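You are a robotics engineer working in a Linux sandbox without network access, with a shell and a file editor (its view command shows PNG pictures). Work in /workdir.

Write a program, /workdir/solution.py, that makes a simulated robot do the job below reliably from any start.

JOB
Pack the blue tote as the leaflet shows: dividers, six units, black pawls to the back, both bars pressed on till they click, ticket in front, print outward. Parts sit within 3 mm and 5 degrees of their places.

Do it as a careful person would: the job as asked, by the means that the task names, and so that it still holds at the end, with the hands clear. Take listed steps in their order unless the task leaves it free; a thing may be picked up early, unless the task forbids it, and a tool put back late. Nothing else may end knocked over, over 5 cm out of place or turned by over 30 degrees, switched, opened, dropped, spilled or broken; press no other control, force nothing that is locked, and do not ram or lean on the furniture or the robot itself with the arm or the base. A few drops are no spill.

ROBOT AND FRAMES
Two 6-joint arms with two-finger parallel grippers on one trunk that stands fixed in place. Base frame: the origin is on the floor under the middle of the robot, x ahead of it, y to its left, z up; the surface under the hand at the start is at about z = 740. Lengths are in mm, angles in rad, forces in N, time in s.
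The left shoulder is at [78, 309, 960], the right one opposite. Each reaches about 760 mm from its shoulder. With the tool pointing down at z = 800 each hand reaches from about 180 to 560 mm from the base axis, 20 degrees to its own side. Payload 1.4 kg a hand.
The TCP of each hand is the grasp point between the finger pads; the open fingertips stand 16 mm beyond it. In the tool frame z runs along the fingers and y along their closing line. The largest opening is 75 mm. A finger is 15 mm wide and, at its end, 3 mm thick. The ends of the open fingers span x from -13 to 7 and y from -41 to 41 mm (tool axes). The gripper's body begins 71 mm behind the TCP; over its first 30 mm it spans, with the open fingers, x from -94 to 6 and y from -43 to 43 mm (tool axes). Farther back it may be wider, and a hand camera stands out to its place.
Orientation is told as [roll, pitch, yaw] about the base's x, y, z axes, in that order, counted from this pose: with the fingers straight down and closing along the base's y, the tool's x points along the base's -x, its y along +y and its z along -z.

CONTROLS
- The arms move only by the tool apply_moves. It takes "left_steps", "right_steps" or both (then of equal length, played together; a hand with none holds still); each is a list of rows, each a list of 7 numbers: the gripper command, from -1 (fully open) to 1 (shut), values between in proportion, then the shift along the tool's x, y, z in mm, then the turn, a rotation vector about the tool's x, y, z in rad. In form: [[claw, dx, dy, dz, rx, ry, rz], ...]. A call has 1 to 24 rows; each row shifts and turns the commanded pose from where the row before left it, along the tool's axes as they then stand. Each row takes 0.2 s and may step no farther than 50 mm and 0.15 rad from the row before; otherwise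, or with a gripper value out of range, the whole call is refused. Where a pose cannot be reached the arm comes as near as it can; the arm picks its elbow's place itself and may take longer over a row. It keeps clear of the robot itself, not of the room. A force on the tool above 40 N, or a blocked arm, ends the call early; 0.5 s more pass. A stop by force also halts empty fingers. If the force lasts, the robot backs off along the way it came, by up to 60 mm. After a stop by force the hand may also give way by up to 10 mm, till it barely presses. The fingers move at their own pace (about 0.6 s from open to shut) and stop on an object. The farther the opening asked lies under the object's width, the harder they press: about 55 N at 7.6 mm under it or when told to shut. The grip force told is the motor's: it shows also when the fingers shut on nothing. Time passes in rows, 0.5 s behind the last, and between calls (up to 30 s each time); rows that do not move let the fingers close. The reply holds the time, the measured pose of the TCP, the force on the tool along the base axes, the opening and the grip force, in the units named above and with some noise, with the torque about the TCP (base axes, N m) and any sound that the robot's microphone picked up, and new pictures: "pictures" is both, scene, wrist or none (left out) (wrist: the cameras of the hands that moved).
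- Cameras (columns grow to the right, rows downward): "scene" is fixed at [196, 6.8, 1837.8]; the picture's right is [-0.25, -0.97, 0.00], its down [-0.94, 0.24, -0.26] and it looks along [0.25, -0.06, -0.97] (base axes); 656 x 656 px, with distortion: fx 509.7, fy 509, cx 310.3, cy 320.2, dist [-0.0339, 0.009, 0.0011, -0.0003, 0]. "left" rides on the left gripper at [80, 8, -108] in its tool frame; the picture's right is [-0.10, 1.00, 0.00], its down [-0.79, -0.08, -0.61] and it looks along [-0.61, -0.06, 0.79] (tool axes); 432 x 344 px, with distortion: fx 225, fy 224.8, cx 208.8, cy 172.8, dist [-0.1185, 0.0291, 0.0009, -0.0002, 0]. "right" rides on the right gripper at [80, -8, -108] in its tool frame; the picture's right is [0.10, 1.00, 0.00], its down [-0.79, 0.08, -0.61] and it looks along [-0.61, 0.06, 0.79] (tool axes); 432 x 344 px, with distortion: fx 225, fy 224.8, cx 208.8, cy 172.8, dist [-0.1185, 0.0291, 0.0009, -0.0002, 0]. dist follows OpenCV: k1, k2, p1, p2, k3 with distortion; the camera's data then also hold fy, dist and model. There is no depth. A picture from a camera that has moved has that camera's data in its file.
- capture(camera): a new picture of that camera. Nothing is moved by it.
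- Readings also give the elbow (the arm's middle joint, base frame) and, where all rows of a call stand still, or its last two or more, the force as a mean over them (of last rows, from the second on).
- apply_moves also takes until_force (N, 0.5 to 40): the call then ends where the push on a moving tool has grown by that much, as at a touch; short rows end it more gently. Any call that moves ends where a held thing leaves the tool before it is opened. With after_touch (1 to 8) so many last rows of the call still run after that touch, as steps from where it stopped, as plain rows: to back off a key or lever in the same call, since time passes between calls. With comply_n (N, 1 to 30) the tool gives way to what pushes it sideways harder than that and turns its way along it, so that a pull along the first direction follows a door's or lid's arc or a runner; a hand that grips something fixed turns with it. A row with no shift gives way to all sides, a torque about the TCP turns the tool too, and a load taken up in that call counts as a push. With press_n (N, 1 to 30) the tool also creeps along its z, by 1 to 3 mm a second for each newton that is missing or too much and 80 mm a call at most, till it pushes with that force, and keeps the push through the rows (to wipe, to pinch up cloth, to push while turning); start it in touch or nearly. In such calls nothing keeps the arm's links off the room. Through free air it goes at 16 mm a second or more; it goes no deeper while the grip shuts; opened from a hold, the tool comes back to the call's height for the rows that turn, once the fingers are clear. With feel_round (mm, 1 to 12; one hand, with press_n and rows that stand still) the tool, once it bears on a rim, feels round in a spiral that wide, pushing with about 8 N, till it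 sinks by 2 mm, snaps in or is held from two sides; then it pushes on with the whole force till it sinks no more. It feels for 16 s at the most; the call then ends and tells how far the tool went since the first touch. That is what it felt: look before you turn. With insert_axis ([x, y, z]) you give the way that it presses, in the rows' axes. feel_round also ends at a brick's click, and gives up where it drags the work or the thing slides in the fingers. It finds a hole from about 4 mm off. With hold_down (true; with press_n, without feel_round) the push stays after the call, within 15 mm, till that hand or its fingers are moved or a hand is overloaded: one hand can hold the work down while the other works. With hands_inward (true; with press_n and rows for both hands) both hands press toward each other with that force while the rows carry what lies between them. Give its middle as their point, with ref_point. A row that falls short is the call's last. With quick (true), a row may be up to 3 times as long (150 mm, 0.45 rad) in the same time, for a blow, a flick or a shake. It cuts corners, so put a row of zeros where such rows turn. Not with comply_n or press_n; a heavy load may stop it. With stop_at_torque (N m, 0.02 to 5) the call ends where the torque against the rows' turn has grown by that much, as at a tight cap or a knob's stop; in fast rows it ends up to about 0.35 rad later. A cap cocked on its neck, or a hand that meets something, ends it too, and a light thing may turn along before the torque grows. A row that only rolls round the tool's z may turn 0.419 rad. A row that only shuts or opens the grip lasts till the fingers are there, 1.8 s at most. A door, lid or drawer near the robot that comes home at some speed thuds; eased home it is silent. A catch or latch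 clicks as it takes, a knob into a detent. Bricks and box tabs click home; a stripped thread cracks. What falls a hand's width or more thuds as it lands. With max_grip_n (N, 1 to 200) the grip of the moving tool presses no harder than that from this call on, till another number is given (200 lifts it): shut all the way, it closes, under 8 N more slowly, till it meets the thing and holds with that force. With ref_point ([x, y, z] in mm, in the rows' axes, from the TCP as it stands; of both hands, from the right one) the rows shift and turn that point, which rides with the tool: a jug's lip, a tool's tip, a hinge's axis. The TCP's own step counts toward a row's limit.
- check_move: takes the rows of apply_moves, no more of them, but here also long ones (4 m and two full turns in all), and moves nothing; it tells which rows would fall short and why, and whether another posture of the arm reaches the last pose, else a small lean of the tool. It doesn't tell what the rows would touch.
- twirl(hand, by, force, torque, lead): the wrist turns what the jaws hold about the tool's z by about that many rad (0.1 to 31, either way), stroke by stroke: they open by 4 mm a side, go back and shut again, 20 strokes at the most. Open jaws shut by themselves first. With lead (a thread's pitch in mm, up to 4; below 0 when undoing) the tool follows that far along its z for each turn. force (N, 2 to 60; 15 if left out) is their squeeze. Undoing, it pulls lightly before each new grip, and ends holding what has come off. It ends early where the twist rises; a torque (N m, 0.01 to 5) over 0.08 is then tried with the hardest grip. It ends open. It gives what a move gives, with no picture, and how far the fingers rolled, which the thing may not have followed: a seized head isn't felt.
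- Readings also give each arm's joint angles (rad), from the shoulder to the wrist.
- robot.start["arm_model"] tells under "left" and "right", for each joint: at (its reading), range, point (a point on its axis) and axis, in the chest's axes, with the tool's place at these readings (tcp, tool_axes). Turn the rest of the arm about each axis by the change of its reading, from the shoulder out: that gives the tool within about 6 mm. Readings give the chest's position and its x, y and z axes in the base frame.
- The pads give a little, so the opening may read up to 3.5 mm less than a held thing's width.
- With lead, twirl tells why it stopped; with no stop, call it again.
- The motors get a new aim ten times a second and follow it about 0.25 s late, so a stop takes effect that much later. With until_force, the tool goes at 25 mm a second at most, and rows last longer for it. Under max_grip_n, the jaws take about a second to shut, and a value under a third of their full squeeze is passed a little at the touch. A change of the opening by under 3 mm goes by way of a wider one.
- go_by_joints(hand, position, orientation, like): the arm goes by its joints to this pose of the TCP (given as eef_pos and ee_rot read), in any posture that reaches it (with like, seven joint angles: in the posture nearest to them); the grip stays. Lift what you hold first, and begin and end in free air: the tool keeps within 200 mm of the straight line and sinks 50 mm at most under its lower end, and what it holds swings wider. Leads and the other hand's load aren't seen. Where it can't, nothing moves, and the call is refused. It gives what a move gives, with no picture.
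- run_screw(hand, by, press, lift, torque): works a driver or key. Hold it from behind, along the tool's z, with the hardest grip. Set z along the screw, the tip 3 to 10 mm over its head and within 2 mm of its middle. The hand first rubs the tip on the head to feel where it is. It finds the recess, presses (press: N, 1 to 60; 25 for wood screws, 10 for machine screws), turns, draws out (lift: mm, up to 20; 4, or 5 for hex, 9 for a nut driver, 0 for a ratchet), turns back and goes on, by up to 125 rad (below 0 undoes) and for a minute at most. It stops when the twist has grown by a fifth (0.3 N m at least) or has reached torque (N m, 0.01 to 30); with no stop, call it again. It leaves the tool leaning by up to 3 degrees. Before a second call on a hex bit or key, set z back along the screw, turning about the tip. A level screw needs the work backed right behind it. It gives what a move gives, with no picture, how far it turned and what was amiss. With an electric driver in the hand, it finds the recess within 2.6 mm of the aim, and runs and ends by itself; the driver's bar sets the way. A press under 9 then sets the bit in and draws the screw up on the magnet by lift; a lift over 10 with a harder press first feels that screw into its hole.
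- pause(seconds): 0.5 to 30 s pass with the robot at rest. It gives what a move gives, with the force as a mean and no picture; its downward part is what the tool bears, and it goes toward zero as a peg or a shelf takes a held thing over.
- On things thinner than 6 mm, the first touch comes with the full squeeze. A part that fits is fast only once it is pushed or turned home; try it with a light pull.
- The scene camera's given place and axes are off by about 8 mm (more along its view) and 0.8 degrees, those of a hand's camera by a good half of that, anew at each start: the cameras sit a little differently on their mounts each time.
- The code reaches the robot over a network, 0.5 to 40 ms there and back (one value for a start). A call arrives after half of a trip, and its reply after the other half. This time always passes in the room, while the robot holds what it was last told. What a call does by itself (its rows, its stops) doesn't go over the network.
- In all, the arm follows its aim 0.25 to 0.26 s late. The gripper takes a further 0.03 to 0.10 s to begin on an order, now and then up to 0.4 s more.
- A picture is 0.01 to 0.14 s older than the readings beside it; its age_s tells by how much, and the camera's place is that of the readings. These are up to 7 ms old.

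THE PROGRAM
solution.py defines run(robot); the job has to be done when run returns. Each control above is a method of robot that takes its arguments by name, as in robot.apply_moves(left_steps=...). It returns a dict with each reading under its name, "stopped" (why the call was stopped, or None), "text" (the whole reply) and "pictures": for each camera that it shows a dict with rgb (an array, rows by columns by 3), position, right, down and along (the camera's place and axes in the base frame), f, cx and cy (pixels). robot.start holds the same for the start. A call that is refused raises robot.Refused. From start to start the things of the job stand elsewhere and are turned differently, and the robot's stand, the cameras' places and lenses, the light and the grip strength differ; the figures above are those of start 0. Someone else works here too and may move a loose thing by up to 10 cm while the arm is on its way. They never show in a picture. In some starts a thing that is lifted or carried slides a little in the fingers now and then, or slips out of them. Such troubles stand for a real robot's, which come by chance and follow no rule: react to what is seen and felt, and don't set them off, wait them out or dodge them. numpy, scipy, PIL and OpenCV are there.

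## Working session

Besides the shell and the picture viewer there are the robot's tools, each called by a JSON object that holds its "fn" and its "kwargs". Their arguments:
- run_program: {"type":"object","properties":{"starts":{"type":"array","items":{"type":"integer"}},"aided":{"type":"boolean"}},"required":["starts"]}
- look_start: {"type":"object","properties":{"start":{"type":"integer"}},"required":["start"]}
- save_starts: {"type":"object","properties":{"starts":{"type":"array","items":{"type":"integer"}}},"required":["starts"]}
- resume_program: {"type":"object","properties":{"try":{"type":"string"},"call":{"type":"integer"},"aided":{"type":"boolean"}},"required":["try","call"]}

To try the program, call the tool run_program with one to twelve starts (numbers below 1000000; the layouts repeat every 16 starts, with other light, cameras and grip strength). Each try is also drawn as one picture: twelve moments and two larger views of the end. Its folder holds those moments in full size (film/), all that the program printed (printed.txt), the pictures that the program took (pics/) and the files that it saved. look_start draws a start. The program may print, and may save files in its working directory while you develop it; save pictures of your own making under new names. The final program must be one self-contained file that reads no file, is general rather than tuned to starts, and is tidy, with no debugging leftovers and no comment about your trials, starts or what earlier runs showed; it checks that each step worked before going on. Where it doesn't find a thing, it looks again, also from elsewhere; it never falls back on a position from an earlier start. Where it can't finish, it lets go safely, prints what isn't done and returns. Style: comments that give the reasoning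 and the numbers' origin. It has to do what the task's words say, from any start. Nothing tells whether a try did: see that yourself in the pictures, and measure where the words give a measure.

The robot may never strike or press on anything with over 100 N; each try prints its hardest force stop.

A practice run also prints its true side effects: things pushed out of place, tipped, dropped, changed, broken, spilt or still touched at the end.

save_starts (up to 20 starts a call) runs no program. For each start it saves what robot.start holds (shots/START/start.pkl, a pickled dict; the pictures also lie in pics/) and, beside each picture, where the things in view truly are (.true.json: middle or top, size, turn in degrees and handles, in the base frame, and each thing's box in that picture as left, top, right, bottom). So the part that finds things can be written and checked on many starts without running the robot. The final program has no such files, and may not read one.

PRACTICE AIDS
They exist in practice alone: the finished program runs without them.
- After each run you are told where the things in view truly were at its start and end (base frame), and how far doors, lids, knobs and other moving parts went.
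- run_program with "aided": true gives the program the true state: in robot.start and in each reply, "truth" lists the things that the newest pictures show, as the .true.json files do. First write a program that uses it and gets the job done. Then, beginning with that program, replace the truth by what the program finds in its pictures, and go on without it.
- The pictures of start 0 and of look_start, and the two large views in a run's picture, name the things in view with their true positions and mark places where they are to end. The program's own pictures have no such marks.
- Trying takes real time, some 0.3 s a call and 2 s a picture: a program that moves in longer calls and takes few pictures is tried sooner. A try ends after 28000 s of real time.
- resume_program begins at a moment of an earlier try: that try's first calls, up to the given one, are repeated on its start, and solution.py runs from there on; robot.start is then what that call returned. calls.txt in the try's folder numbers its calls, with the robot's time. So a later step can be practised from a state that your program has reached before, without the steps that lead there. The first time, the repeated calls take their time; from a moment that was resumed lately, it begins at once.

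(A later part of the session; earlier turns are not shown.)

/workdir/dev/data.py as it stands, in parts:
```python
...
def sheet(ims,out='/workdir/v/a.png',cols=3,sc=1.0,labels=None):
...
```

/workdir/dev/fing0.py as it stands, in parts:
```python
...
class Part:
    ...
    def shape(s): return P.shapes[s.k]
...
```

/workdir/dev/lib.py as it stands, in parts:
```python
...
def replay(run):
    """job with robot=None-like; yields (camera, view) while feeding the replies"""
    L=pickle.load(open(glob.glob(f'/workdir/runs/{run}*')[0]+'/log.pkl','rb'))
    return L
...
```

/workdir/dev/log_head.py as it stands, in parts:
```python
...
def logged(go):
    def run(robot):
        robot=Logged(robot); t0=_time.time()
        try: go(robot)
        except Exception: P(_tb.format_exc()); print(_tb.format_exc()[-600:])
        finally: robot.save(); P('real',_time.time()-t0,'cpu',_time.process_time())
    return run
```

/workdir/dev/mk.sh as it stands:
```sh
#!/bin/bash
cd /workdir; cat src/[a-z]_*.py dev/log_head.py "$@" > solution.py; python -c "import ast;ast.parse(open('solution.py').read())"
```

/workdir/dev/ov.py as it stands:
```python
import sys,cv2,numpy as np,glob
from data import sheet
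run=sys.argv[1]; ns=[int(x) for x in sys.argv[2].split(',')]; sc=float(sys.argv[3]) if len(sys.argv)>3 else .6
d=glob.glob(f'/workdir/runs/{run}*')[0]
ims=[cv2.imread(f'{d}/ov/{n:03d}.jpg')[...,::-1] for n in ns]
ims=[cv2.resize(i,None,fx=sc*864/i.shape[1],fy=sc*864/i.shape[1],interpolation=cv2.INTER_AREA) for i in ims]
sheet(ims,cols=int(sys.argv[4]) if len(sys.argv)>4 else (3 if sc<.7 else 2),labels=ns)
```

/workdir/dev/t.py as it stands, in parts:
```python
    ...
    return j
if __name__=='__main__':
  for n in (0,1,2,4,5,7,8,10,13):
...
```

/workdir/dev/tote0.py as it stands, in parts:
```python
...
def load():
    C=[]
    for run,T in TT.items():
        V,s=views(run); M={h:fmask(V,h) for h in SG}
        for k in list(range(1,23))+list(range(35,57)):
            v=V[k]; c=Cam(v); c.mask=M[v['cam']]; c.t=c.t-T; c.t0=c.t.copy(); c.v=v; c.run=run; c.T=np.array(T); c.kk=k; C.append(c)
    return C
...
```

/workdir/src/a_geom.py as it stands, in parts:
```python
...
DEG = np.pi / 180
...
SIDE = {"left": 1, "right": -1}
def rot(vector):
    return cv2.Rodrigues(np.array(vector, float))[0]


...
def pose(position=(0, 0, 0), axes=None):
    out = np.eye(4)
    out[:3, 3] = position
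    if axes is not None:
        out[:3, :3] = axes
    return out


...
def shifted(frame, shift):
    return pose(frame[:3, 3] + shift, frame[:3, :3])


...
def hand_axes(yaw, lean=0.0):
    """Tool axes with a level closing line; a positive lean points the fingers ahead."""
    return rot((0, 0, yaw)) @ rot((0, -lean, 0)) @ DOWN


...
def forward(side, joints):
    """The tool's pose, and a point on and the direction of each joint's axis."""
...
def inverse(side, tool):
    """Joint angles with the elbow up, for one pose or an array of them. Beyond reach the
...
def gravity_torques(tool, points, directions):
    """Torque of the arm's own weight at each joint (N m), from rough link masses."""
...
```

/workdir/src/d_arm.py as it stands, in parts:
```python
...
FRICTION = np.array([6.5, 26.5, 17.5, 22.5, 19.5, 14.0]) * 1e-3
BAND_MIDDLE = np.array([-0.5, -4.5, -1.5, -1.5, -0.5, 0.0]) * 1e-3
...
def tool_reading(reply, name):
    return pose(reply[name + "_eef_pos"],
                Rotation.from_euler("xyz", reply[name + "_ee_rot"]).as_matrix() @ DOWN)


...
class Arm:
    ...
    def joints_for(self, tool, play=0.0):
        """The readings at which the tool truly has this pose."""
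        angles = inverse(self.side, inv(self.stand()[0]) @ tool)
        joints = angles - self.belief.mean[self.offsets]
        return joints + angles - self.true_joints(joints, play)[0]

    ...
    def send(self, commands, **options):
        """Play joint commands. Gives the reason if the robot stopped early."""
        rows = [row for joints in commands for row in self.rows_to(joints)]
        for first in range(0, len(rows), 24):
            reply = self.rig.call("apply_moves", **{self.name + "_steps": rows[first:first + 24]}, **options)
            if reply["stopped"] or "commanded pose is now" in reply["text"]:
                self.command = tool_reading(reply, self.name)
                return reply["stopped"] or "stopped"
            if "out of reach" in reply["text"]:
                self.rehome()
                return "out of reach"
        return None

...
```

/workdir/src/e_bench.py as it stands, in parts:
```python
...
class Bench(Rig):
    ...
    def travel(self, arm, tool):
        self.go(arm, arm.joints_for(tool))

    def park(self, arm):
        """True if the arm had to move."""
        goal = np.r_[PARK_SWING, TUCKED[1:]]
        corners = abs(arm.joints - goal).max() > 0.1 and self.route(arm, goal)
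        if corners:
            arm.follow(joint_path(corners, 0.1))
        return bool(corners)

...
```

{"fn": "run_program", "kwargs": {"starts": [2,7,12], "aided": true}}

```text
start 2: the program ran to its end; ended at 145 s after 59 calls; force stops 0; side effects: none; picture: runs/009_start2/film.png
truly, at the start (base frame, mm): long divider middle [440.0, -303.0, 777.0], turned 0.0 degrees; short divider middle [475.0, -227.0, 777.0], turned 0.0 degrees; short divider middle [475.0, -250.0, 777.0], turned -1.0 degrees; finished ratchet unit middle [341.0, 177.0, 767.0], turned -12.0 degrees; finished ratchet unit middle [354.0, 287.0, 767.0], turned -1.0 degrees; finished ratchet unit middle [470.0, 197.0, 767.0], turned -179.0 degrees; finished ratchet unit middle [472.0, 302.0, 767.0], turned -4.0 degrees; finished ratchet unit middle [604.0, 193.0, 767.0], turned -3.0 degrees; finished ratchet unit middle [605.0, 304.0, 767.0], turned 168.0 degrees; lot ticket middle [328.0, -248.0, 789.0], turned -90.0 degrees; yellow stacking bar middle [440.0, -341.0, 753.0], turned -90.0 degrees; yellow stacking bar middle [440.0, -381.0, 753.0], turned -90.0 degrees; blue tote middle [452.0, -35.0, 772.0], turned -90.0 degrees; leaflet middle [697.0, -107.0, 873.0], turned -89.0 degrees; folded blue t-shirt middle [319.0, 553.0, 769.0], turned -89.0 degrees
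truly, at the end (base frame, mm): long divider middle [452.0, -35.0, 769.0], turned 90.0 degrees; short divider middle [475.0, -227.0, 777.0], turned 0.0 degrees; short divider middle [475.0, -250.0, 777.0], turned -1.0 degrees; finished ratchet unit middle [341.0, 177.0, 767.0], turned -12.0 degrees; finished ratchet unit middle [354.0, 287.0, 767.0], turned -1.0 degrees; finished ratchet unit middle [470.0, 197.0, 767.0], turned -179.0 degrees; finished ratchet unit middle [472.0, 302.0, 767.0], turned -4.0 degrees; finished ratchet unit middle [604.0, 193.0, 767.0], turned -3.0 degrees; finished ratchet unit middle [605.0, 304.0, 767.0], turned 168.0 degrees; lot ticket middle [328.0, -248.0, 789.0], turned -90.0 degrees; yellow stacking bar middle [440.0, -341.0, 753.0], turned -90.0 degrees; yellow stacking bar middle [440.0, -381.0, 753.0], turned -90.0 degrees; blue tote middle [452.0, -35.0, 772.0], turned -90.0 degrees; leaflet middle [697.0, -107.0, 873.0], turned -89.0 degrees
Traceback (most recent call last):
  File "solution.py", line 1498, in run
    try: go(robot)
         ~~^^^^^^^
  File "solution.py", line 1513, in go
    j.pick(arm,part,grip); P('width',arm.opening)
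    ~~~~~~^^^^^^^^^^^^^^^
  File "solution.py", line 1407, in pick
    raise Trouble(f"the {part.name} is not where it was")
<run_path>.Trouble: the short divider is not where it was

start 7: the program ran to its end; ended at 143 s after 59 calls; force stops 0; side effects: none; picture: runs/009_start7/film.png
truly, at the start (base frame, mm): long divider middle [540.0, -253.0, 777.0], turned 0.0 degrees; short divider middle [555.0, -186.0, 777.0], turned 1.0 degrees; short divider middle [569.0, -229.0, 777.0], turned 2.0 degrees; finished ratchet unit middle [447.0, 226.0, 767.0], turned 6.0 degrees; finished ratchet unit middle [443.0, 342.0, 767.0], turned -7.0 degrees; finished ratchet unit middle [568.0, 229.0, 767.0], turned -178.0 degrees; finished ratchet unit middle [575.0, 363.0, 767.0], turned 0.0 degrees; finished ratchet unit middle [714.0, 240.0, 767.0], turned 1.0 degrees; finished ratchet unit middle [710.0, 358.0, 767.0], turned 169.0 degrees; lot ticket middle [428.0, -198.0, 789.0], turned -90.0 degrees; yellow stacking bar middle [540.0, -291.0, 753.0], turned -90.0 degrees; yellow stacking bar middle [540.0, -331.0, 753.0], turned -90.0 degrees; folded blue t-shirt middle [419.0, 603.0, 769.0], turned -89.0 degrees; folded blue t-shirt middle [426.0, 606.0, 749.0], turned -91.0 degrees; jack board middle [404.0, -717.0, 755.0], turned -90.0 degrees; jack board middle [470.0, -717.0, 755.0], turned -90.0 degrees
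truly, at the end (base frame, mm): long divider middle [552.0, 15.0, 769.0], turned 90.0 degrees; short divider middle [555.0, -186.0, 777.0], turned 1.0 degrees; short divider middle [569.0, -229.0, 777.0], turned 2.0 degrees; finished ratchet unit middle [447.0, 226.0, 767.0], turned 6.0 degrees; finished ratchet unit middle [443.0, 342.0, 767.0], turned -7.0 degrees; finished ratchet unit middle [568.0, 229.0, 767.0], turned -178.0 degrees; finished ratchet unit middle [575.0, 363.0, 767.0], turned 0.0 degrees; finished ratchet unit middle [714.0, 240.0, 767.0], turned 1.0 degrees; finished ratchet unit middle [710.0, 358.0, 767.0], turned 169.0 degrees; lot ticket middle [428.0, -198.0, 789.0], turned -90.0 degrees; yellow stacking bar middle [540.0, -291.0, 753.0], turned -90.0 degrees; yellow stacking bar middle [540.0, -331.0, 753.0], turned -90.0 degrees; blue tote middle [552.0, 16.0, 772.0], turned -90.0 degrees; leaflet middle [792.0, -25.0, 873.0], turned -90.0 degrees
Traceback (most recent call last):
  File "solution.py", line 1498, in run
    try: go(robot)
         ~~^^^^^^^
  File "solution.py", line 1513, in go
    j.pick(arm,part,grip); P('width',arm.opening)
    ~~~~~~^^^^^^^^^^^^^^^
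  File "solution.py", line 1407, in pick
    raise Trouble(f"the {part.name} is not where it was")
<run_path>.Trouble: the short divider is not where it was

start 12: the program ran to its end; ended at 137 s after 59 calls; force stops 0; side effects: none; picture: runs/009_start12/film.png
truly, at the start (base frame, mm): long divider middle [440.0, -253.0, 777.0], turned 0.0 degrees; short divider middle [467.0, -188.0, 777.0], turned -4.0 degrees; short divider middle [475.0, -215.0, 777.0], turned 0.0 degrees; finished ratchet unit middle [335.0, 234.0, 767.0], turned 15.0 degrees; finished ratchet unit middle [333.0, 351.0, 767.0], turned 3.0 degrees; finished ratchet unit middle [472.0, 226.0, 767.0], turned -173.0 degrees; finished ratchet unit middle [463.0, 363.0, 767.0], turned 5.0 degrees; finished ratchet unit middle [587.0, 237.0, 767.0], turned 0.0 degrees; finished ratchet unit middle [619.0, 344.0, 767.0], turned -178.0 degrees; lot ticket middle [328.0, -198.0, 789.0], turned -90.0 degrees; yellow stacking bar middle [440.0, -291.0, 753.0], turned -90.0 degrees; yellow stacking bar middle [440.0, -331.0, 753.0], turned -90.0 degrees; blue tote middle [452.0, 15.0, 772.0], turned -90.0 degrees; folded blue t-shirt middle [318.0, 603.0, 769.0], turned -89.0 degrees; folded blue t-shirt middle [325.0, 606.0, 749.0], turned -91.0 degrees; leaflet middle [692.0, -25.0, 873.0], turned -90.0 degrees
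truly, at the end (base frame, mm): long divider middle [452.0, 15.0, 769.0], turned 90.0 degrees; short divider middle [467.0, -188.0, 777.0], turned -4.0 degrees; short divider middle [475.0, -215.0, 777.0], turned 0.0 degrees; finished ratchet unit middle [333.0, 351.0, 767.0], turned 3.0 degrees; finished ratchet unit middle [472.0, 226.0, 767.0], turned -173.0 degrees; finished ratchet unit middle [463.0, 363.0, 767.0], turned 5.0 degrees; finished ratchet unit middle [587.0, 237.0, 767.0], turned 0.0 degrees; finished ratchet unit middle [619.0, 344.0, 767.0], turned -178.0 degrees; lot ticket middle [328.0, -198.0, 789.0], turned -90.0 degrees; yellow stacking bar middle [440.0, -291.0, 753.0], turned -90.0 degrees; yellow stacking bar middle [440.0, -331.0, 753.0], turned -90.0 degrees; blue tote middle [452.0, 15.0, 772.0], turned -90.0 degrees; leaflet middle [692.0, -25.0, 873.0], turned -90.0 degrees
Traceback (most recent call last):
  File "solution.py", line 1498, in run
    try: go(robot)
         ~~^^^^^^^
  File "solution.py", line 1513, in go
    j.pick(arm,part,grip); P('width',arm.opening)
    ~~~~~~^^^^^^^^^^^^^^^
  File "solution.py", line 1407, in pick
    raise Trouble(f"the {part.name} is not where it was")
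<run_path>.Trouble: the short divider is not where it was
```

```bash
cd /workdir; sed -i 's/; print(_tb.format_exc()\[-600:\])/; print(_tb.format_exc().strip().split("\\n")[-1][-90:])/' dev/log_head.py; sed -n '/PLAN long/,/Traceback/p' runs/009_start7/log.txt | cut -c1-190; for s in 2 12; do sed -n '/PLAN short/,/Traceback/p' runs/009_start$s/log.txt | cut -c1-150; tail -1 runs/009_start$s/log.txt; done
```

```text
[31 87s] PLAN long divider 2.2559015002014506 [-21.7   0.   44.3] [ 0.7  0.  -0.7] 1.5707963267948966
[34 101s] see#35 True long:0.96 tote:0.71 rack:0.61 doubt 1.4 [ 0.6 -1.9  1. ] r[-0.  -0.1 -0. ]
[36 104s]   move right by [  1.   -4.1 -31.5] err [-1.3  0.2  0.1] r[0.1 0.1 0. ] F [0.3 0.9 0.7] 
[37 104s] see#36 True long:0.66 tote:0.68 doubt 2.5 [ 0.2 -0.7 -0. ] r[ 0.  -0.   0.1]
[38 107s]   move right by [  1.5  -1.1 -29.6] err [-2.1  0.7 -0.5] r[-0.1  0.4  0.1] F [-0.5  0.2 -0.2] 
[40 111s]   move right by [ 0.  0. 78.] err [-2.4 -0.  -4.1] r[-0.1  0.7  0. ] F [ 0.6  0.7 -1.6] 
[40 111s] width 1.5
[44 124s] see#37 False long:0.55 tote:0.86 doubt 2.1 [-0.  0.  0.] r[0. 0. 0.]
[45 124s] see#38 True long:0.57 tote:0.72 doubt 2.2 [0.2 1.2 0.2] r[-0.3  0.1  0.4]
[46 127s]   move right by [ -3.7   0.9 -23.1] err [-1.4 -2.5 -4.1] r[-0.7  0.3 -0.2] F [-2.5 -1.1 -1.4] 
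[47 127s] see#39 True long:0.57 tote:0.81 doubt 1.6 [-1.   0.6 -3.7] r[-0.7  0.2  0.1]
[48 127s] see#40 True long:0.57 tote:0.70 doubt 0.8 [ 0.1  0.1 -0.1] r[-0. -0. -0.]
[49 129s]   move right by [  1.6   1.4 -10.7] err [-1.6 -2.  -2.8] r[-0.5  0.2 -0.1] F [-2.4 -1.1 -0.7] 
[50 132s]   move right by [  1.6   2.  -45.2] err [ 0.8  1.1 11.2] r[ 0.5 -0.1  0.2] F [ 3.3 -0.1  1.6] 
[51 132s] see#41 True long:0.71 tote:0.81 doubt 0.7 [-0.6 -0.6 -3.2] r[-1.2  0.1  0.1]
[52 132s] see#42 False long:0.50 tote:0.98 doubt 0.9 [0. 0. 0.] r[-0. -0.  0.]
[52 132s] TRUTH long divider [552.0, 16.0, 773.0] 90.0 2 tote ([552.0, 16.0, 772.0], -90.0) | est [ 0.5  1.1 10.4] r[-0.6  0.4 90.3]
[54 135s]   move right by [ 0.  0. 60.] err [-1.4  0.1 -5.2] r[-0.1  0.5  0. ] F [-3.  -1.4 -1.2] 
[56 137s] see#43 True long:0.72 tote:0.68 doubt 1.7 [0.  0.1 0.1] r[0.  0.1 0. ]
[56 137s] TRUTH long divider [552.0, 15.0, 769.0] 90.0 0 tote ([552.0, 16.0, 772.0], -90.0) | est [ 0.5  1.1 10.4] r[-0.5  0.5 90.3]
[56 137s] PLAN short divider 1.7188212175506397 [-20.6   0.   44.8] [ 0.6  0.  -0.8] 0.0
[59 143s] see#44 False short:0.08 tote:0.91 rack:0.60 doubt 1.7 [-0. -0.  0.] r[ 0.  0. -0.]
[59 143s] Traceback (most recent call last):
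[56 139s] PLAN short divider 0.6100893911339993 [-24.3   0.   45.6] [ 0.3  0.  -1. ] 0.0
[59 145s] see#44 False short:0.13 tote:0.75 rack:0.61 doubt 1.7 [-0. -0.  0.] r[-0. -0. -0.]
[59 145s] Traceback (most recent call last):
[59 145s] real 222.89434123039246 cpu 30.076893824
[56 131s] PLAN short divider 0.6357380875407268 [-24.3   0.   45.6] [ 0.3  0.  -1. ] 0.0
[59 137s] see#44 False short:0.06 tote:0.81 rack:0.62 doubt 1.4 [0. 0. 0.] r[-0.  0. -0.]
[59 137s] Traceback (most recent call last):
[59 137s] real 211.06633710861206 cpu 28.049569293
```

```bash
cd /workdir/dev; python ov.py 009_start7 37,38,39,41,43,44 .62;  sed -n '5,45p' ../runs/009_start7/log.txt | cut -c1-150 | grep -v "unit\|True  doubt"
```

```text
[7 19s] see#6 True tote:0.78 doubt 1.5 [1.3 1.1 0.6] r[-0.1 -0.2  0.3]
[10 26s] see#8 True tote:0.83 doubt 1.7 [ 0.1 -0.8  0.5] r[-0.2 -0.   0.1]
[12 30s] see#10 True tote:0.80 doubt 1.9 [ 0.6 -0.1  1.6] r[-0.2 -0.1  0.2]
[17 43s] see#12 True tote:0.80 doubt 19.0 [-3.5 -7.9 -5.6] r[-1.2  0.7  0.1]
[19 48s] see#14 True tote:0.75 doubt 1.6 [ 0.5 -0.1  0.4] r[ 0.  -0.2  0.1]
[22 56s] see#16 True tote:0.82 doubt 1.8 [-1.   3.9  0.5] r[ 0.5 -0.1  0.3]
[24 60s] see#18 True tote:0.69 doubt 1.6 [ 1.4 -0.6  1.8] r[ 0.  -0.2 -0.1]
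[26 63s] see#20 True rack:0.87 tote:0.83 long:0.78 ticket:0.62 bar:0.79 bar:0.85 doubt 19.8 [-10.4 -10.1  -0.6] r[0.  0.1 0.2]
[26 63s] see#21 True short:0.80 doubt 6.2 [14.1  5.   0. ] r[0.  0.  2.3]
[26 63s] see#22 True short:0.84 doubt 6.6 [  2.1 -12.7   0. ] r[ 0.1 -0.  -0.1]
[26 63s] see#23 True short:0.83 short:0.89 doubt 0.4
[29 81s] see#24 True rack:0.58 tote:0.59 long:0.89 ticket:0.85 bar:0.94 bar:1.00 doubt 1.8 [ 0.6 -1.3 -0.2] r[-0.1 -0.1  0. ]
[29 81s] see#25 False short:0.40 short:0.40 doubt 1.5
[31 87s] see#26 True rack:0.85 tote:0.79 long:0.85 bar:0.87 bar:0.93 doubt 1.1 [-0.5 -0.2  0.1] r[-0.   0.1  0.1]
[31 87s] see#27 True short:0.85 short:0.80 doubt 0.5
[31 87s] see#28 True tote:0.80 rack:0.77 bar:0.83 bar:0.82 doubt 0.6 [-0.7 -0.   1.6] r[-0.1  0.1 -0.1]
[31 87s] PLAN long divider 2.2559015002014506 [-21.7   0.   44.3] [ 0.7  0.  -0.7] 1.5707963267948966
[34 101s] see#35 True long:0.96 tote:0.71 rack:0.61 doubt 1.4 [ 0.6 -1.9  1. ] r[-0.  -0.1 -0. ]
[36 104s]   move right by [  1.   -4.1 -31.5] err [-1.3  0.2  0.1] r[0.1 0.1 0. ] F [0.3 0.9 0.7] 
[37 104s] see#36 True long:0.66 tote:0.68 doubt 2.5 [ 0.2 -0.7 -0. ] r[ 0.  -0.   0.1]
[38 107s]   move right by [  1.5  -1.1 -29.6] err [-2.1  0.7 -0.5] r[-0.1  0.4  0.1] F [-0.5  0.2 -0.2] 
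[40 111s]   move right by [ 0.  0. 78.] err [-2.4 -0.  -4.1] r[-0.1  0.7  0. ] F [ 0.6  0.7 -1.6] 
[40 111s] width 1.5
[44 124s] see#37 False long:0.55 tote:0.86 doubt 2.1 [-0.  0.  0.] r[0. 0. 0.]
[45 124s] see#38 True long:0.57 tote:0.72 doubt 2.2 [0.2 1.2 0.2] r[-0.3  0.1  0.4]
[46 127s]   move right by [ -3.7   0.9 -23.1] err [-1.4 -2.5 -4.1] r[-0.7  0.3 -0.2] F [-2.5 -1.1 -1.4] 
[47 127s] see#39 True long:0.57 tote:0.81 doubt 1.6 [-1.   0.6 -3.7] r[-0.7  0.2  0.1]
```

View /workdir/v/a.png

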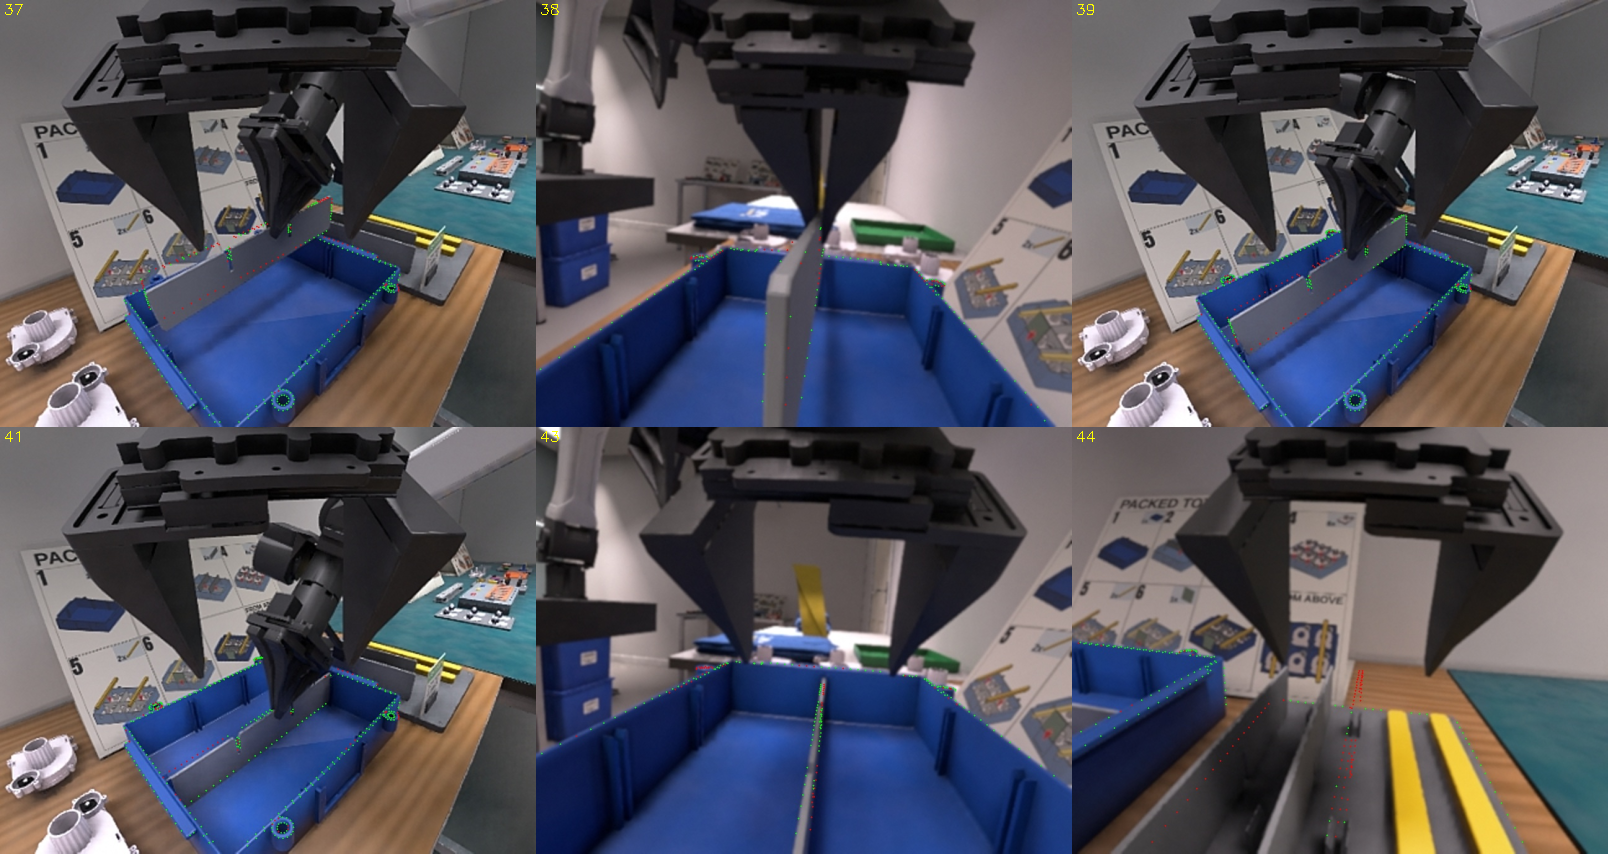

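```bash
cd /workdir/dev; cat > crop.py <<'E'
import sys,cv2,numpy as np,glob
from data import sheet
# crop.py run n:x0,y0,x1,y1(fractions) ...
d=glob.glob(f'/workdir/runs/{sys.argv[1]}*')[0]; ims=[]
for a in sys.argv[2:]:
    n,b=a.split(':'); x0,y0,x1,y1=map(float,b.split(',')); im=cv2.imread(f'{d}/ov/{int(n):03d}.jpg')[...,::-1]; h,w=im.shape[:2]
    c=im[int(y0*h):int(y1*h),int(x0*w):int(x1*w)]; ims.append(cv2.resize(c,None,fx=750/c.shape[1],fy=750/c.shape[1],interpolation=cv2.INTER_CUBIC))
sheet(ims,cols=2)
E
python crop.py 009_start7 37:.2,.42,.7,.85 39:.2,.45,.7,.88 41:.2,.5,.7,.93 43:.35,.55,.7,1
```

```text
(no output)
```

View /workdir/v/a.png

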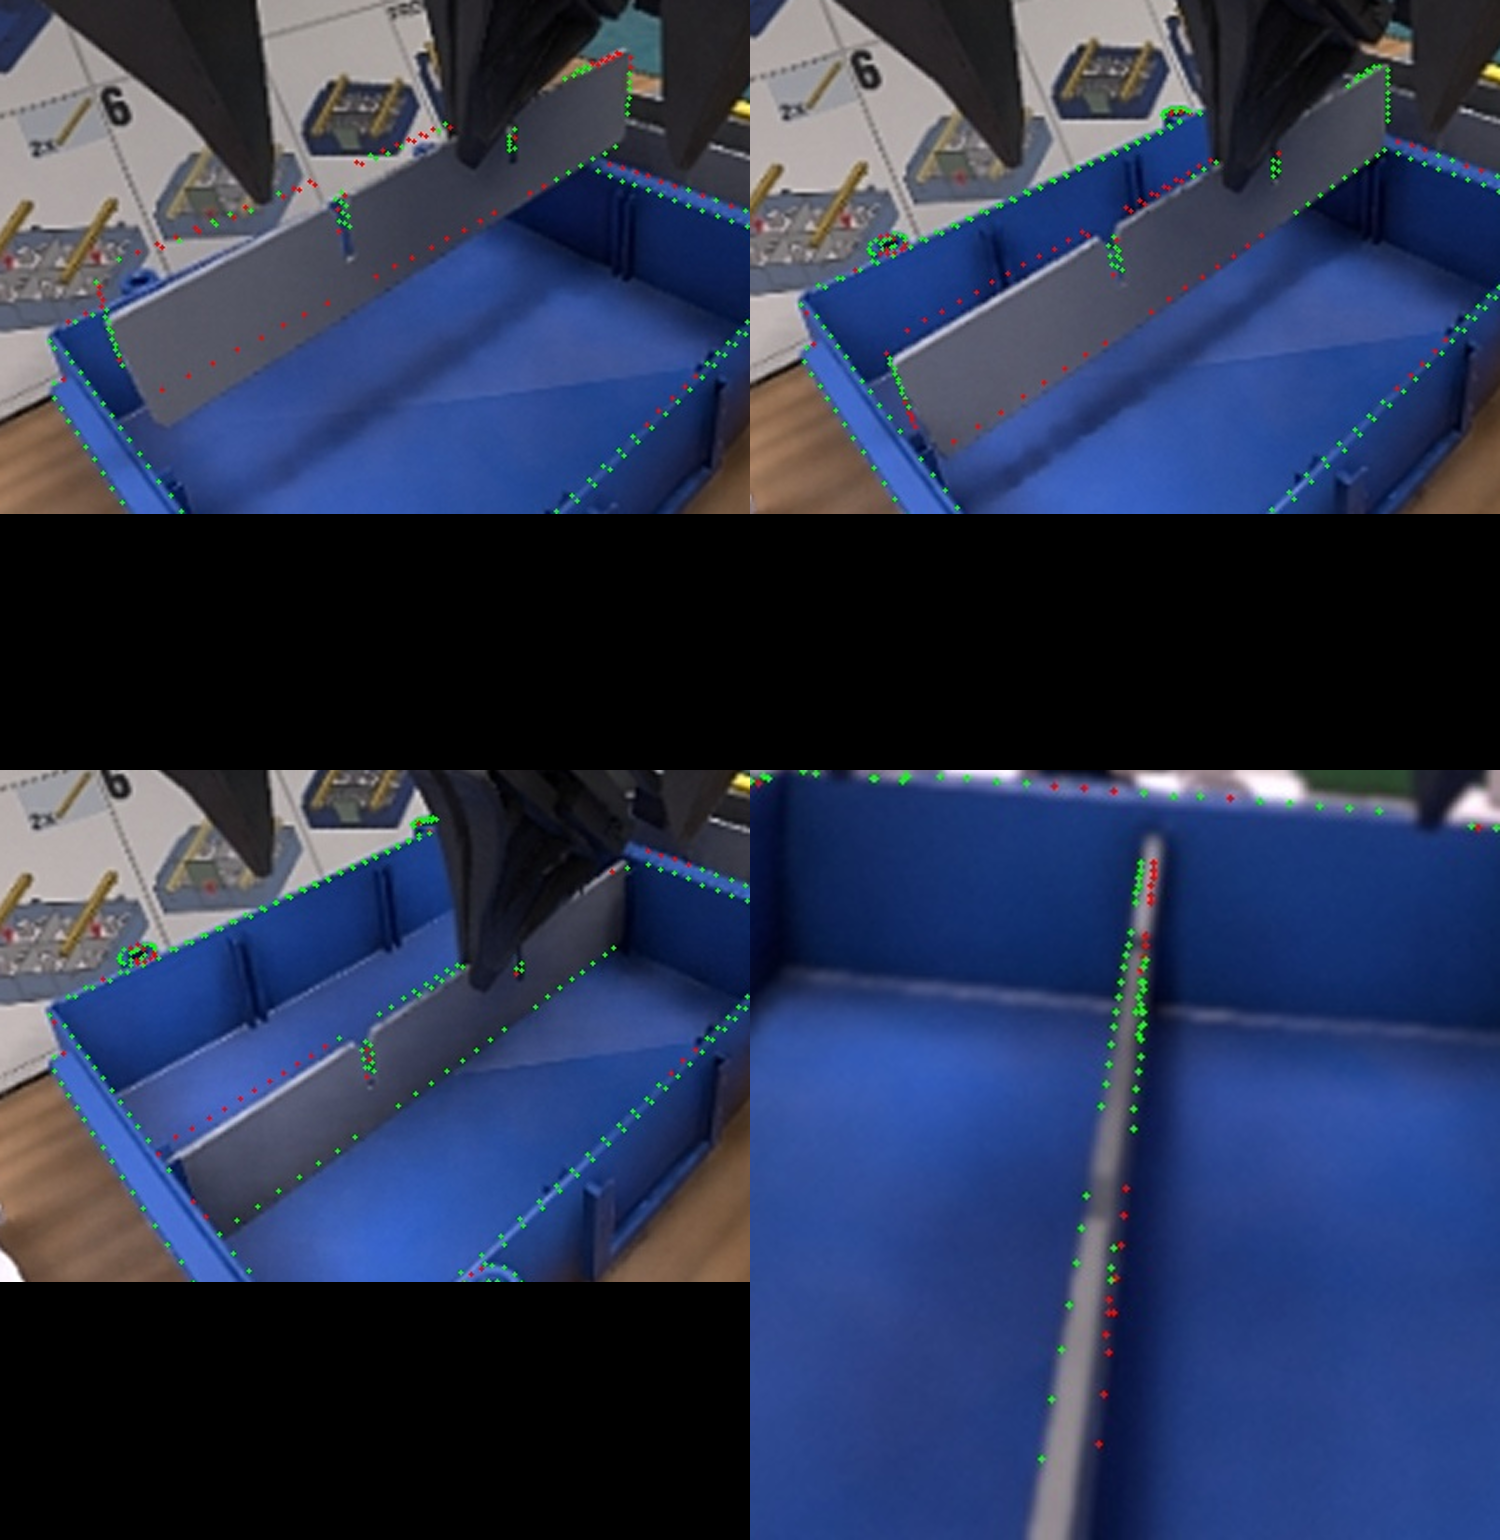

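```bash
cd /workdir/dev; cat > arr.py <<'E'
from lib import *
import sys
def arrivals(run):
    L=replay(run); st=L[0][2]; cmd={h:tool_reading(st,h) for h in SIDE}; q={h:inverse(SIDE[h],cmd[h]) for h in SIDE}; out=[]
    for n,k,r in L[1:]:
        if n!='apply_moves': continue
        for h in SIDE:
            rows=k.get(h+'_steps')
            if not rows: continue
            C=[]
            for row in rows: cmd[h]=cmd[h]@pose(row[1:4],rot(row[4:])); C.append(inverse(SIDE[h],cmd[h]))
            new=inverse(SIDE[h],tool_reading(r,h))
            if len(rows)>=4 and abs(C[-2]-C[-3]).max()<1e-6 and not r['stopped']:
                goal=C[-1]-BAND_MIDDLE
                out.append(dict(h=h,goal=goal,err=new-goal,dist=goal-q[h],lead=np.round((C[-2]-C[-1])/FRICTION),last=C[-3]-C[-4],w=gravity_torques(*forward(SIDE[h],goal)),held=rows[-1][0]>.99,n=len(rows),run=run,C=C))
            q[h]=new
    return out
if __name__=='__main__':
  A=sum([arrivals(r) for r in sys.argv[1:]],[])
  for a in A:
    if a['run']==sys.argv[1] and a['h']=='right': print('H' if a['held'] else ' ',a['n'],'dist',(a['dist']*1e3).round(),'lead',a['lead'].astype(int),'err',(a['err']*1e3).round())
  for j in range(6):
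    for big in (0,1):
      S=[a for a in A if a['lead'][j]!=0 and not a['held'] and (abs(a['dist']).max()>.3)==big]
      X=np.array([[1,a['lead'][j],a['w'][j],a['lead'][j]*abs(a['w'][j])] for a in S]); y=np.array([a['err'][j]*1e3 for a in S]); c=np.linalg.lstsq(X,y,rcond=None)[0]
      print(j,big,len(S),c,'sd',y.std().round(1),(y-X@c).std().round(1),'w',X[:,2].mean().round(1),X[:,2].std().round(1))
E
python arr.py 009_start7 009_start2 009_start12 008_start2 008_start10
```

```text
  12 dist [-371. -115.  -22.  -30.   -8.  515.] lead [-1 -1  0  0  0  1] err [-1. -5. -1.  2.  4. -4.]
  19 dist [ -164.   170.  -210.   113.  -315. -1089.] lead [-1  1 -1  0 -1 -1] err [ 0. -6. -8.  2.  3.  3.]
  4 dist [ 5.  5. 17. -5. 12. 27.] lead [0 1 0 0 1 1] err [ -5.  -4. -20.  13.  -6.  -0.]
  15 dist [ -69. -424.  800. -689. -187. -645.] lead [ 0 -1  1 -1 -1 -1] err [ 2. 11. -2.  0.  1.  5.]
  11 dist [-515.   77. -343.  563. -353. -427.] lead [-1  1 -1  1 -1 -1] err [-5. -8. -1. -2.  4.  0.]
  24 dist [  81.  132.  -63. -185.  201. 1469.] lead [0 0 0 0 0 1] err [-3. -6. -6.  6. -7. -2.]
  22 dist [  -69.  -638.  1306. -1270.    68.  -102.] lead [ 0 -1  1 -1  0  0] err [ 3.  1. -4.  7. -4.  3.]
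  5 dist [ -11.   78.   48. -133.    1.   -9.] lead [ 0  1  1 -1  0  0] err [ 6. -4.  4.  2. -1.  5.]
  7 dist [  -7.   89.   22. -112.   -3.   -8.] lead [ 0  1  0 -1  0 -1] err [ 3. -4.  2. 10.  1.  2.]
H 10 dist [  -1. -198.  -95.  291.   -0.   -1.] lead [ 0 -1 -1  1  0  0] err [2. 7. 3. 4. 0. 1.]
H 5 dist [  18.   81. -119.   54.  -55.  -76.] lead [ 1  1 -1  1 -1 -1] err [ -2. -17.   3.  -3.   6.   4.]
H 6 dist [  2.   0.  92. -85. -11.   1.] lead [ 1  0  1 -1  0  0] err [-2. -1. 13. -1. 11. -0.]
H 6 dist [ -8.   5.  47. -66. -25.  -1.] lead [-1  0  1 -1 -1  0] err [ 1. -5. 15. -4.  9. -1.]
H 9 dist [   1.   64.   65. -135.   -9.    3.] lead [ 0  1  0 -1  0  0] err [ -0. -15. -15.  25.  -7.   1.]
  8 dist [  -2.  -59. -127.  187.   -0.   -2.] lead [ 0  0 -1  1  0  0] err [-0.  8.  7. -5. -1.  1.]
  21 dist [-273. -573. 1001. -746.  813. 1122.] lead [-1 -1  1 -1  1  1] err [-3.  9. -1. -3. -8. -7.]
0 0 5 [ 0.78 -0.78  0.    0.  ] sd 2.3 2.3 w 0.0 0.0
0 1 40 [-0.9  -1.67  0.    0.  ] sd 2.6 2.1 w 0.0 0.0
1 0 9 [-3.45  6.05  0.1  -0.54] sd 3.1 2.7 w 8.9 1.9
1 1 45 [-20.96  -4.23   2.27   0.05] sd 6.1 4.6 w 8.5 2.0
2 0 15 [-17.39  -1.89   3.99   0.21] sd 7.3 7.0 w 4.9 0.3
2 1 44 [ 37.2  -33.62  -7.89   7.12] sd 9.4 8.9 w 5.1 0.2
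3 0 19 [-0.02 -1.24 -4.31 -9.01] sd 5.6 4.3 w 0.3 0.3
3 1 40 [-2.05  0.32  1.48 -4.82] sd 5.2 5.0 w 0.4 0.3
4 0 7 [-0.74  0.14  8.06 -8.06] sd 2.6 2.2 w -0.0 0.1
4 1 34 [-1.33 -2.67 -0.04 29.76] sd 3.4 2.9 w -0.0 0.1
5 0 15 [   0.26   -1.42 -448.5  -953.32] sd 3.6 2.2 w -0.0 0.0
5 1 54 [ -0.23  -3.64  76.76 -21.83] sd 4.5 3.1 w -0.0 0.0
```

```bash
cd /workdir/dev; tail -32 e4.py | cut -c1-200; echo; tail -22 e3.py | cut -c1-200; ls ../runs/006_start2 ../runs/004_start2 | head -30
```

```text
def run(robot):
    b=Bot(robot); h='right'; rng=np.random.default_rng(0)
    rd=lambda: ik(h,*b.read(h))[0]
    HALF=np.array([7,27,17,22,19,14])*1e-3; MID=np.array([0,-5,0,-2,0,0])*1e-3
    D=[]
    try:
        b.home('left',[250,480,1000],ori(0))
        for p,R in (([440,-100,900],ori(0,10)),([480,-60,880],ori(90,25))):
            b.home(h,p,R); b.call('pause',seconds=.5)
            for hold in (1,3):
                for k in range(24):
                    q=rd(); u=rng.choice([-1,1],6)*(HALF*rng.uniform(.6,1.3,6)+rng.uniform(0,.006,6))+MID
                    rows=[]
                    for i in range(1+hold): rows+=b.rows(h,*fk(h,q+u),step=49,astep=.149)
                    rows+=b.rows(h,*fk(h,q+MID),step=49,astep=.149)
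                    b.play(h,rows); q1=rd()
                    if k%6==0: b.call('pause',seconds=.5)
                    D.append((hold,q,u,q1-q,rd()-q1))
    finally: pickle.dump(D,open('D.pkl','wb'))

def run(robot):
    b=Bot(robot); rng=np.random.default_rng(1)
    tr={t['name']:np.array(t['centre']) for t in robot.start['truth']}
    T=tr['long divider']+[12,268,-37]
    try:
        for h in SG: b.home(h,[250,480*SG[h],1000],ori(0))
        b.pic('scene')
        for h,n,ctr in (('right',22,T+[-20,0,50]),('right',12,T+[-30,-260,30]),('left',22,T+[-20,0,50]),('left',12,T+[0,270,30])):
            poses=[]
            while len(poses)<n:
                R=ori(rng.uniform(-110,110),rng.uniform(-30,30),rng.uniform(-15,15))
                c=ctr+[rng.uniform(-70,70),rng.uniform(-80,80),0]
                ray=R@np.array([-.36,0,.93]); cam=c-ray*rng.uniform(190,330); p=cam-R@[80,0,-108]
                body=p+R@[-94,0,-90]
                if ok(h,p,R,495) and p[2]>868 and cam[2]>890 and body[0]<T[0]+100+.5*(body[2]-740) and p[0]>230 and body[2]>890: poses.append((p,R))
            poses.sort(key=lambda x:ik(h,*x)[0][5])
            for p,R in poses:
                b.goj(h,p,R); b.pic(h)
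            b.goj(h,[300,480*SG[h],1000],ori(0))
    finally: b.save()
../runs/004_start2:
calls.txt
film
film.png
log.pkl
pics
printed.txt
solution.py

../runs/006_start2:
D.pkl
calls.txt
film
film.png
pics
printed.txt
solution.py
```

```bash
cd /workdir; cat > dev/e8.py <<'E'
def go(robot):
    j=Bench(robot); rng=np.random.default_rng(0); D=[]; j.park(j.left); j.park(j.right); a=j.right
    def tail(kind,goal,s):
        c=goal+BAND_MIDDLE
        if kind=='B': return [c+FRICTION*s]*3+[c]
        if kind=='C': return [c+FRICTION*s*k*(-1)**i for i,k in enumerate(np.linspace(1.5,.7,8))]+[c]
        if kind=='D': return [c+FRICTION*s*k*(-1)**i for i,k in enumerate(np.linspace(2.2,.9,10))]+[c]
        if kind=='E': return [c+FRICTION*s*k*(-1)**(i//2) for i,k in enumerate(np.linspace(1.3,.8,10))]+[c]
    try:
      for p,yaw,lean in (((450,-150,930),0,10),((500,-50,940),90,35),((520,-250,930),0,30)):
        T0=pose(p,hand_axes(yaw*DEG,lean*DEG)); j.travel(a,T0)
        for rep in range(4):
          for kind in 'BCDE':
            goal=a.joints_for(shifted(T0,[rng.uniform(-3,3),rng.uniform(-3,3),(15 if len(D)//3%2 else -15)*(1 if rep%2 else -1)])); q0=a.joints.copy()
            path=[q0+(goal-q0)*t for t in (.35,.7,.9)]; s=np.where(goal>q0,1,-1)
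            a.send([q+BAND_MIDDLE+FRICTION*s for q in path]+tail(kind,goal,s)); D.append((kind,0,goal,s,a.joints-goal)); off=np.zeros(6)
            for it in (1,2):
                e=a.joints-goal
                if kind=='B':
                    s2=-np.sign(e)*(abs(e)>.0012); off=np.where(s2==s,off-e*.8,0)*(s2!=0); s=s2
                else: off-=.8*e
                a.send(tail(kind,goal+off,s)); D.append((kind,it,goal,s,a.joints-goal))
    finally: _pickle.dump(D,open('D.pkl','wb'))
run=logged(go)
E
dev/mk.sh dev/e8.py; cat > dev/t.py <<'E'
from lib import *
for run in sorted(glob.glob('/workdir/runs/010*')):
  D=pickle.load(open(run+'/D.pkl','rb')); print(run)
  for kind in 'BCDE':
    for it in (0,1,2):
        S=[d for d in D if d[0]==kind and d[1]==it]; E=np.array([d[4] for d in S])*1e3; s=np.array([d[3] for d in S])
        X=np.array([forward(-1,d[2]+d[4])[0][:3,3]-forward(-1,d[2])[0][:3,3] for d in S])
        print(kind,it,'mean',E.mean(0).round(1),'along',(E*s).mean(0).round(1),'rms',np.sqrt((E**2).mean(0)).round(1),'tcp',np.sqrt((X**2).mean(0)).round(1))
E
```

```text
(no output)
```

{"fn": "run_program", "kwargs": {"starts": [3,7]}}

```text
start 3: the program ran to its end; ended at 401 s after 149 calls; force stops 0; side effects: none; picture: runs/010_start3/film.png
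truly, at the start (base frame, mm): long divider middle [540.0, -303.0, 777.0], turned 0.0 degrees; short divider middle [574.0, -240.0, 777.0], turned 2.0 degrees; short divider middle [575.0, -265.0, 777.0], turned 0.0 degrees; finished ratchet unit middle [431.0, 193.0, 767.0], turned -1.0 degrees; finished ratchet unit middle [440.0, 297.0, 767.0], turned -12.0 degrees; finished ratchet unit middle [553.0, 181.0, 767.0], turned 179.0 degrees; finished ratchet unit middle [563.0, 292.0, 767.0], turned 6.0 degrees; finished ratchet unit middle [748.0, 194.0, 767.0], turned 5.0 degrees; finished ratchet unit middle [712.0, 303.0, 767.0], turned -175.0 degrees; lot ticket middle [428.0, -248.0, 789.0], turned -90.0 degrees; yellow stacking bar middle [540.0, -341.0, 753.0], turned -90.0 degrees; yellow stacking bar middle [540.0, -381.0, 753.0], turned -90.0 degrees; folded blue t-shirt middle [419.0, 553.0, 769.0], turned -89.0 degrees; folded blue t-shirt middle [426.0, 556.0, 749.0], turned -91.0 degrees; blue tote middle [552.0, -35.0, 772.0], turned -90.0 degrees
truly, at the end (base frame, mm): long divider middle [540.0, -303.0, 777.0], turned 0.0 degrees; short divider middle [574.0, -240.0, 777.0], turned 2.0 degrees; short divider middle [575.0, -265.0, 777.0], turned 0.0 degrees; finished ratchet unit middle [431.0, 193.0, 767.0], turned -1.0 degrees; finished ratchet unit middle [440.0, 297.0, 767.0], turned -12.0 degrees; finished ratchet unit middle [553.0, 181.0, 767.0], turned 179.0 degrees; finished ratchet unit middle [563.0, 292.0, 767.0], turned 6.0 degrees; finished ratchet unit middle [748.0, 194.0, 767.0], turned 5.0 degrees; finished ratchet unit middle [712.0, 303.0, 767.0], turned -175.0 degrees; lot ticket middle [428.0, -248.0, 789.0], turned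 -90.0 degrees; yellow stacking bar middle [540.0, -341.0, 753.0], turned -90.0 degrees; yellow stacking bar middle [540.0, -381.0, 753.0], turned -90.0 degrees; blue tote middle [552.0, -35.0, 772.0], turned -90.0 degrees; folded blue t-shirt middle [419.0, 553.0, 769.0], turned -89.0 degrees; folded blue t-shirt middle [426.0, 556.0, 749.0], turned -91.0 degrees; leaflet middle [792.0, -75.0, 873.0], turned -90.0 degrees

start 7: the program ran to its end; ended at 398 s after 149 calls; force stops 0; side effects: none; picture: runs/010_start7/film.png
truly, at the start (base frame, mm): long divider middle [540.0, -253.0, 777.0], turned 0.0 degrees; short divider middle [555.0, -186.0, 777.0], turned 1.0 degrees; short divider middle [569.0, -229.0, 777.0], turned 2.0 degrees; finished ratchet unit middle [447.0, 226.0, 767.0], turned 6.0 degrees; finished ratchet unit middle [443.0, 342.0, 767.0], turned -7.0 degrees; finished ratchet unit middle [568.0, 229.0, 767.0], turned -178.0 degrees; finished ratchet unit middle [575.0, 363.0, 767.0], turned 0.0 degrees; finished ratchet unit middle [714.0, 240.0, 767.0], turned 1.0 degrees; finished ratchet unit middle [710.0, 358.0, 767.0], turned 169.0 degrees; lot ticket middle [428.0, -198.0, 789.0], turned -90.0 degrees; yellow stacking bar middle [540.0, -291.0, 753.0], turned -90.0 degrees; yellow stacking bar middle [540.0, -331.0, 753.0], turned -90.0 degrees; folded blue t-shirt middle [419.0, 603.0, 769.0], turned -89.0 degrees; folded blue t-shirt middle [426.0, 606.0, 749.0], turned -91.0 degrees; jack board middle [404.0, -717.0, 755.0], turned -90.0 degrees; jack board middle [470.0, -717.0, 755.0], turned -90.0 degrees
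truly, at the end (base frame, mm): long divider middle [540.0, -253.0, 777.0], turned 0.0 degrees; short divider middle [555.0, -186.0, 777.0], turned 1.0 degrees; short divider middle [569.0, -229.0, 777.0], turned 2.0 degrees; finished ratchet unit middle [447.0, 226.0, 767.0], turned 6.0 degrees; finished ratchet unit middle [443.0, 342.0, 767.0], turned -7.0 degrees; finished ratchet unit middle [568.0, 229.0, 767.0], turned -178.0 degrees; finished ratchet unit middle [575.0, 363.0, 767.0], turned 0.0 degrees; finished ratchet unit middle [714.0, 240.0, 767.0], turned 1.0 degrees; finished ratchet unit middle [710.0, 358.0, 767.0], turned 169.0 degrees; lot ticket middle [428.0, -198.0, 789.0], turned -90.0 degrees; yellow stacking bar middle [540.0, -291.0, 753.0], turned -90.0 degrees; yellow stacking bar middle [540.0, -331.0, 753.0], turned -90.0 degrees; folded blue t-shirt middle [419.0, 603.0, 769.0], turned -89.0 degrees; blue tote middle [552.0, 15.0, 772.0], turned -90.0 degrees; folded blue t-shirt middle [426.0, 606.0, 749.0], turned -91.0 degrees; leaflet middle [792.0, -25.0, 873.0], turned -90.0 degrees
```

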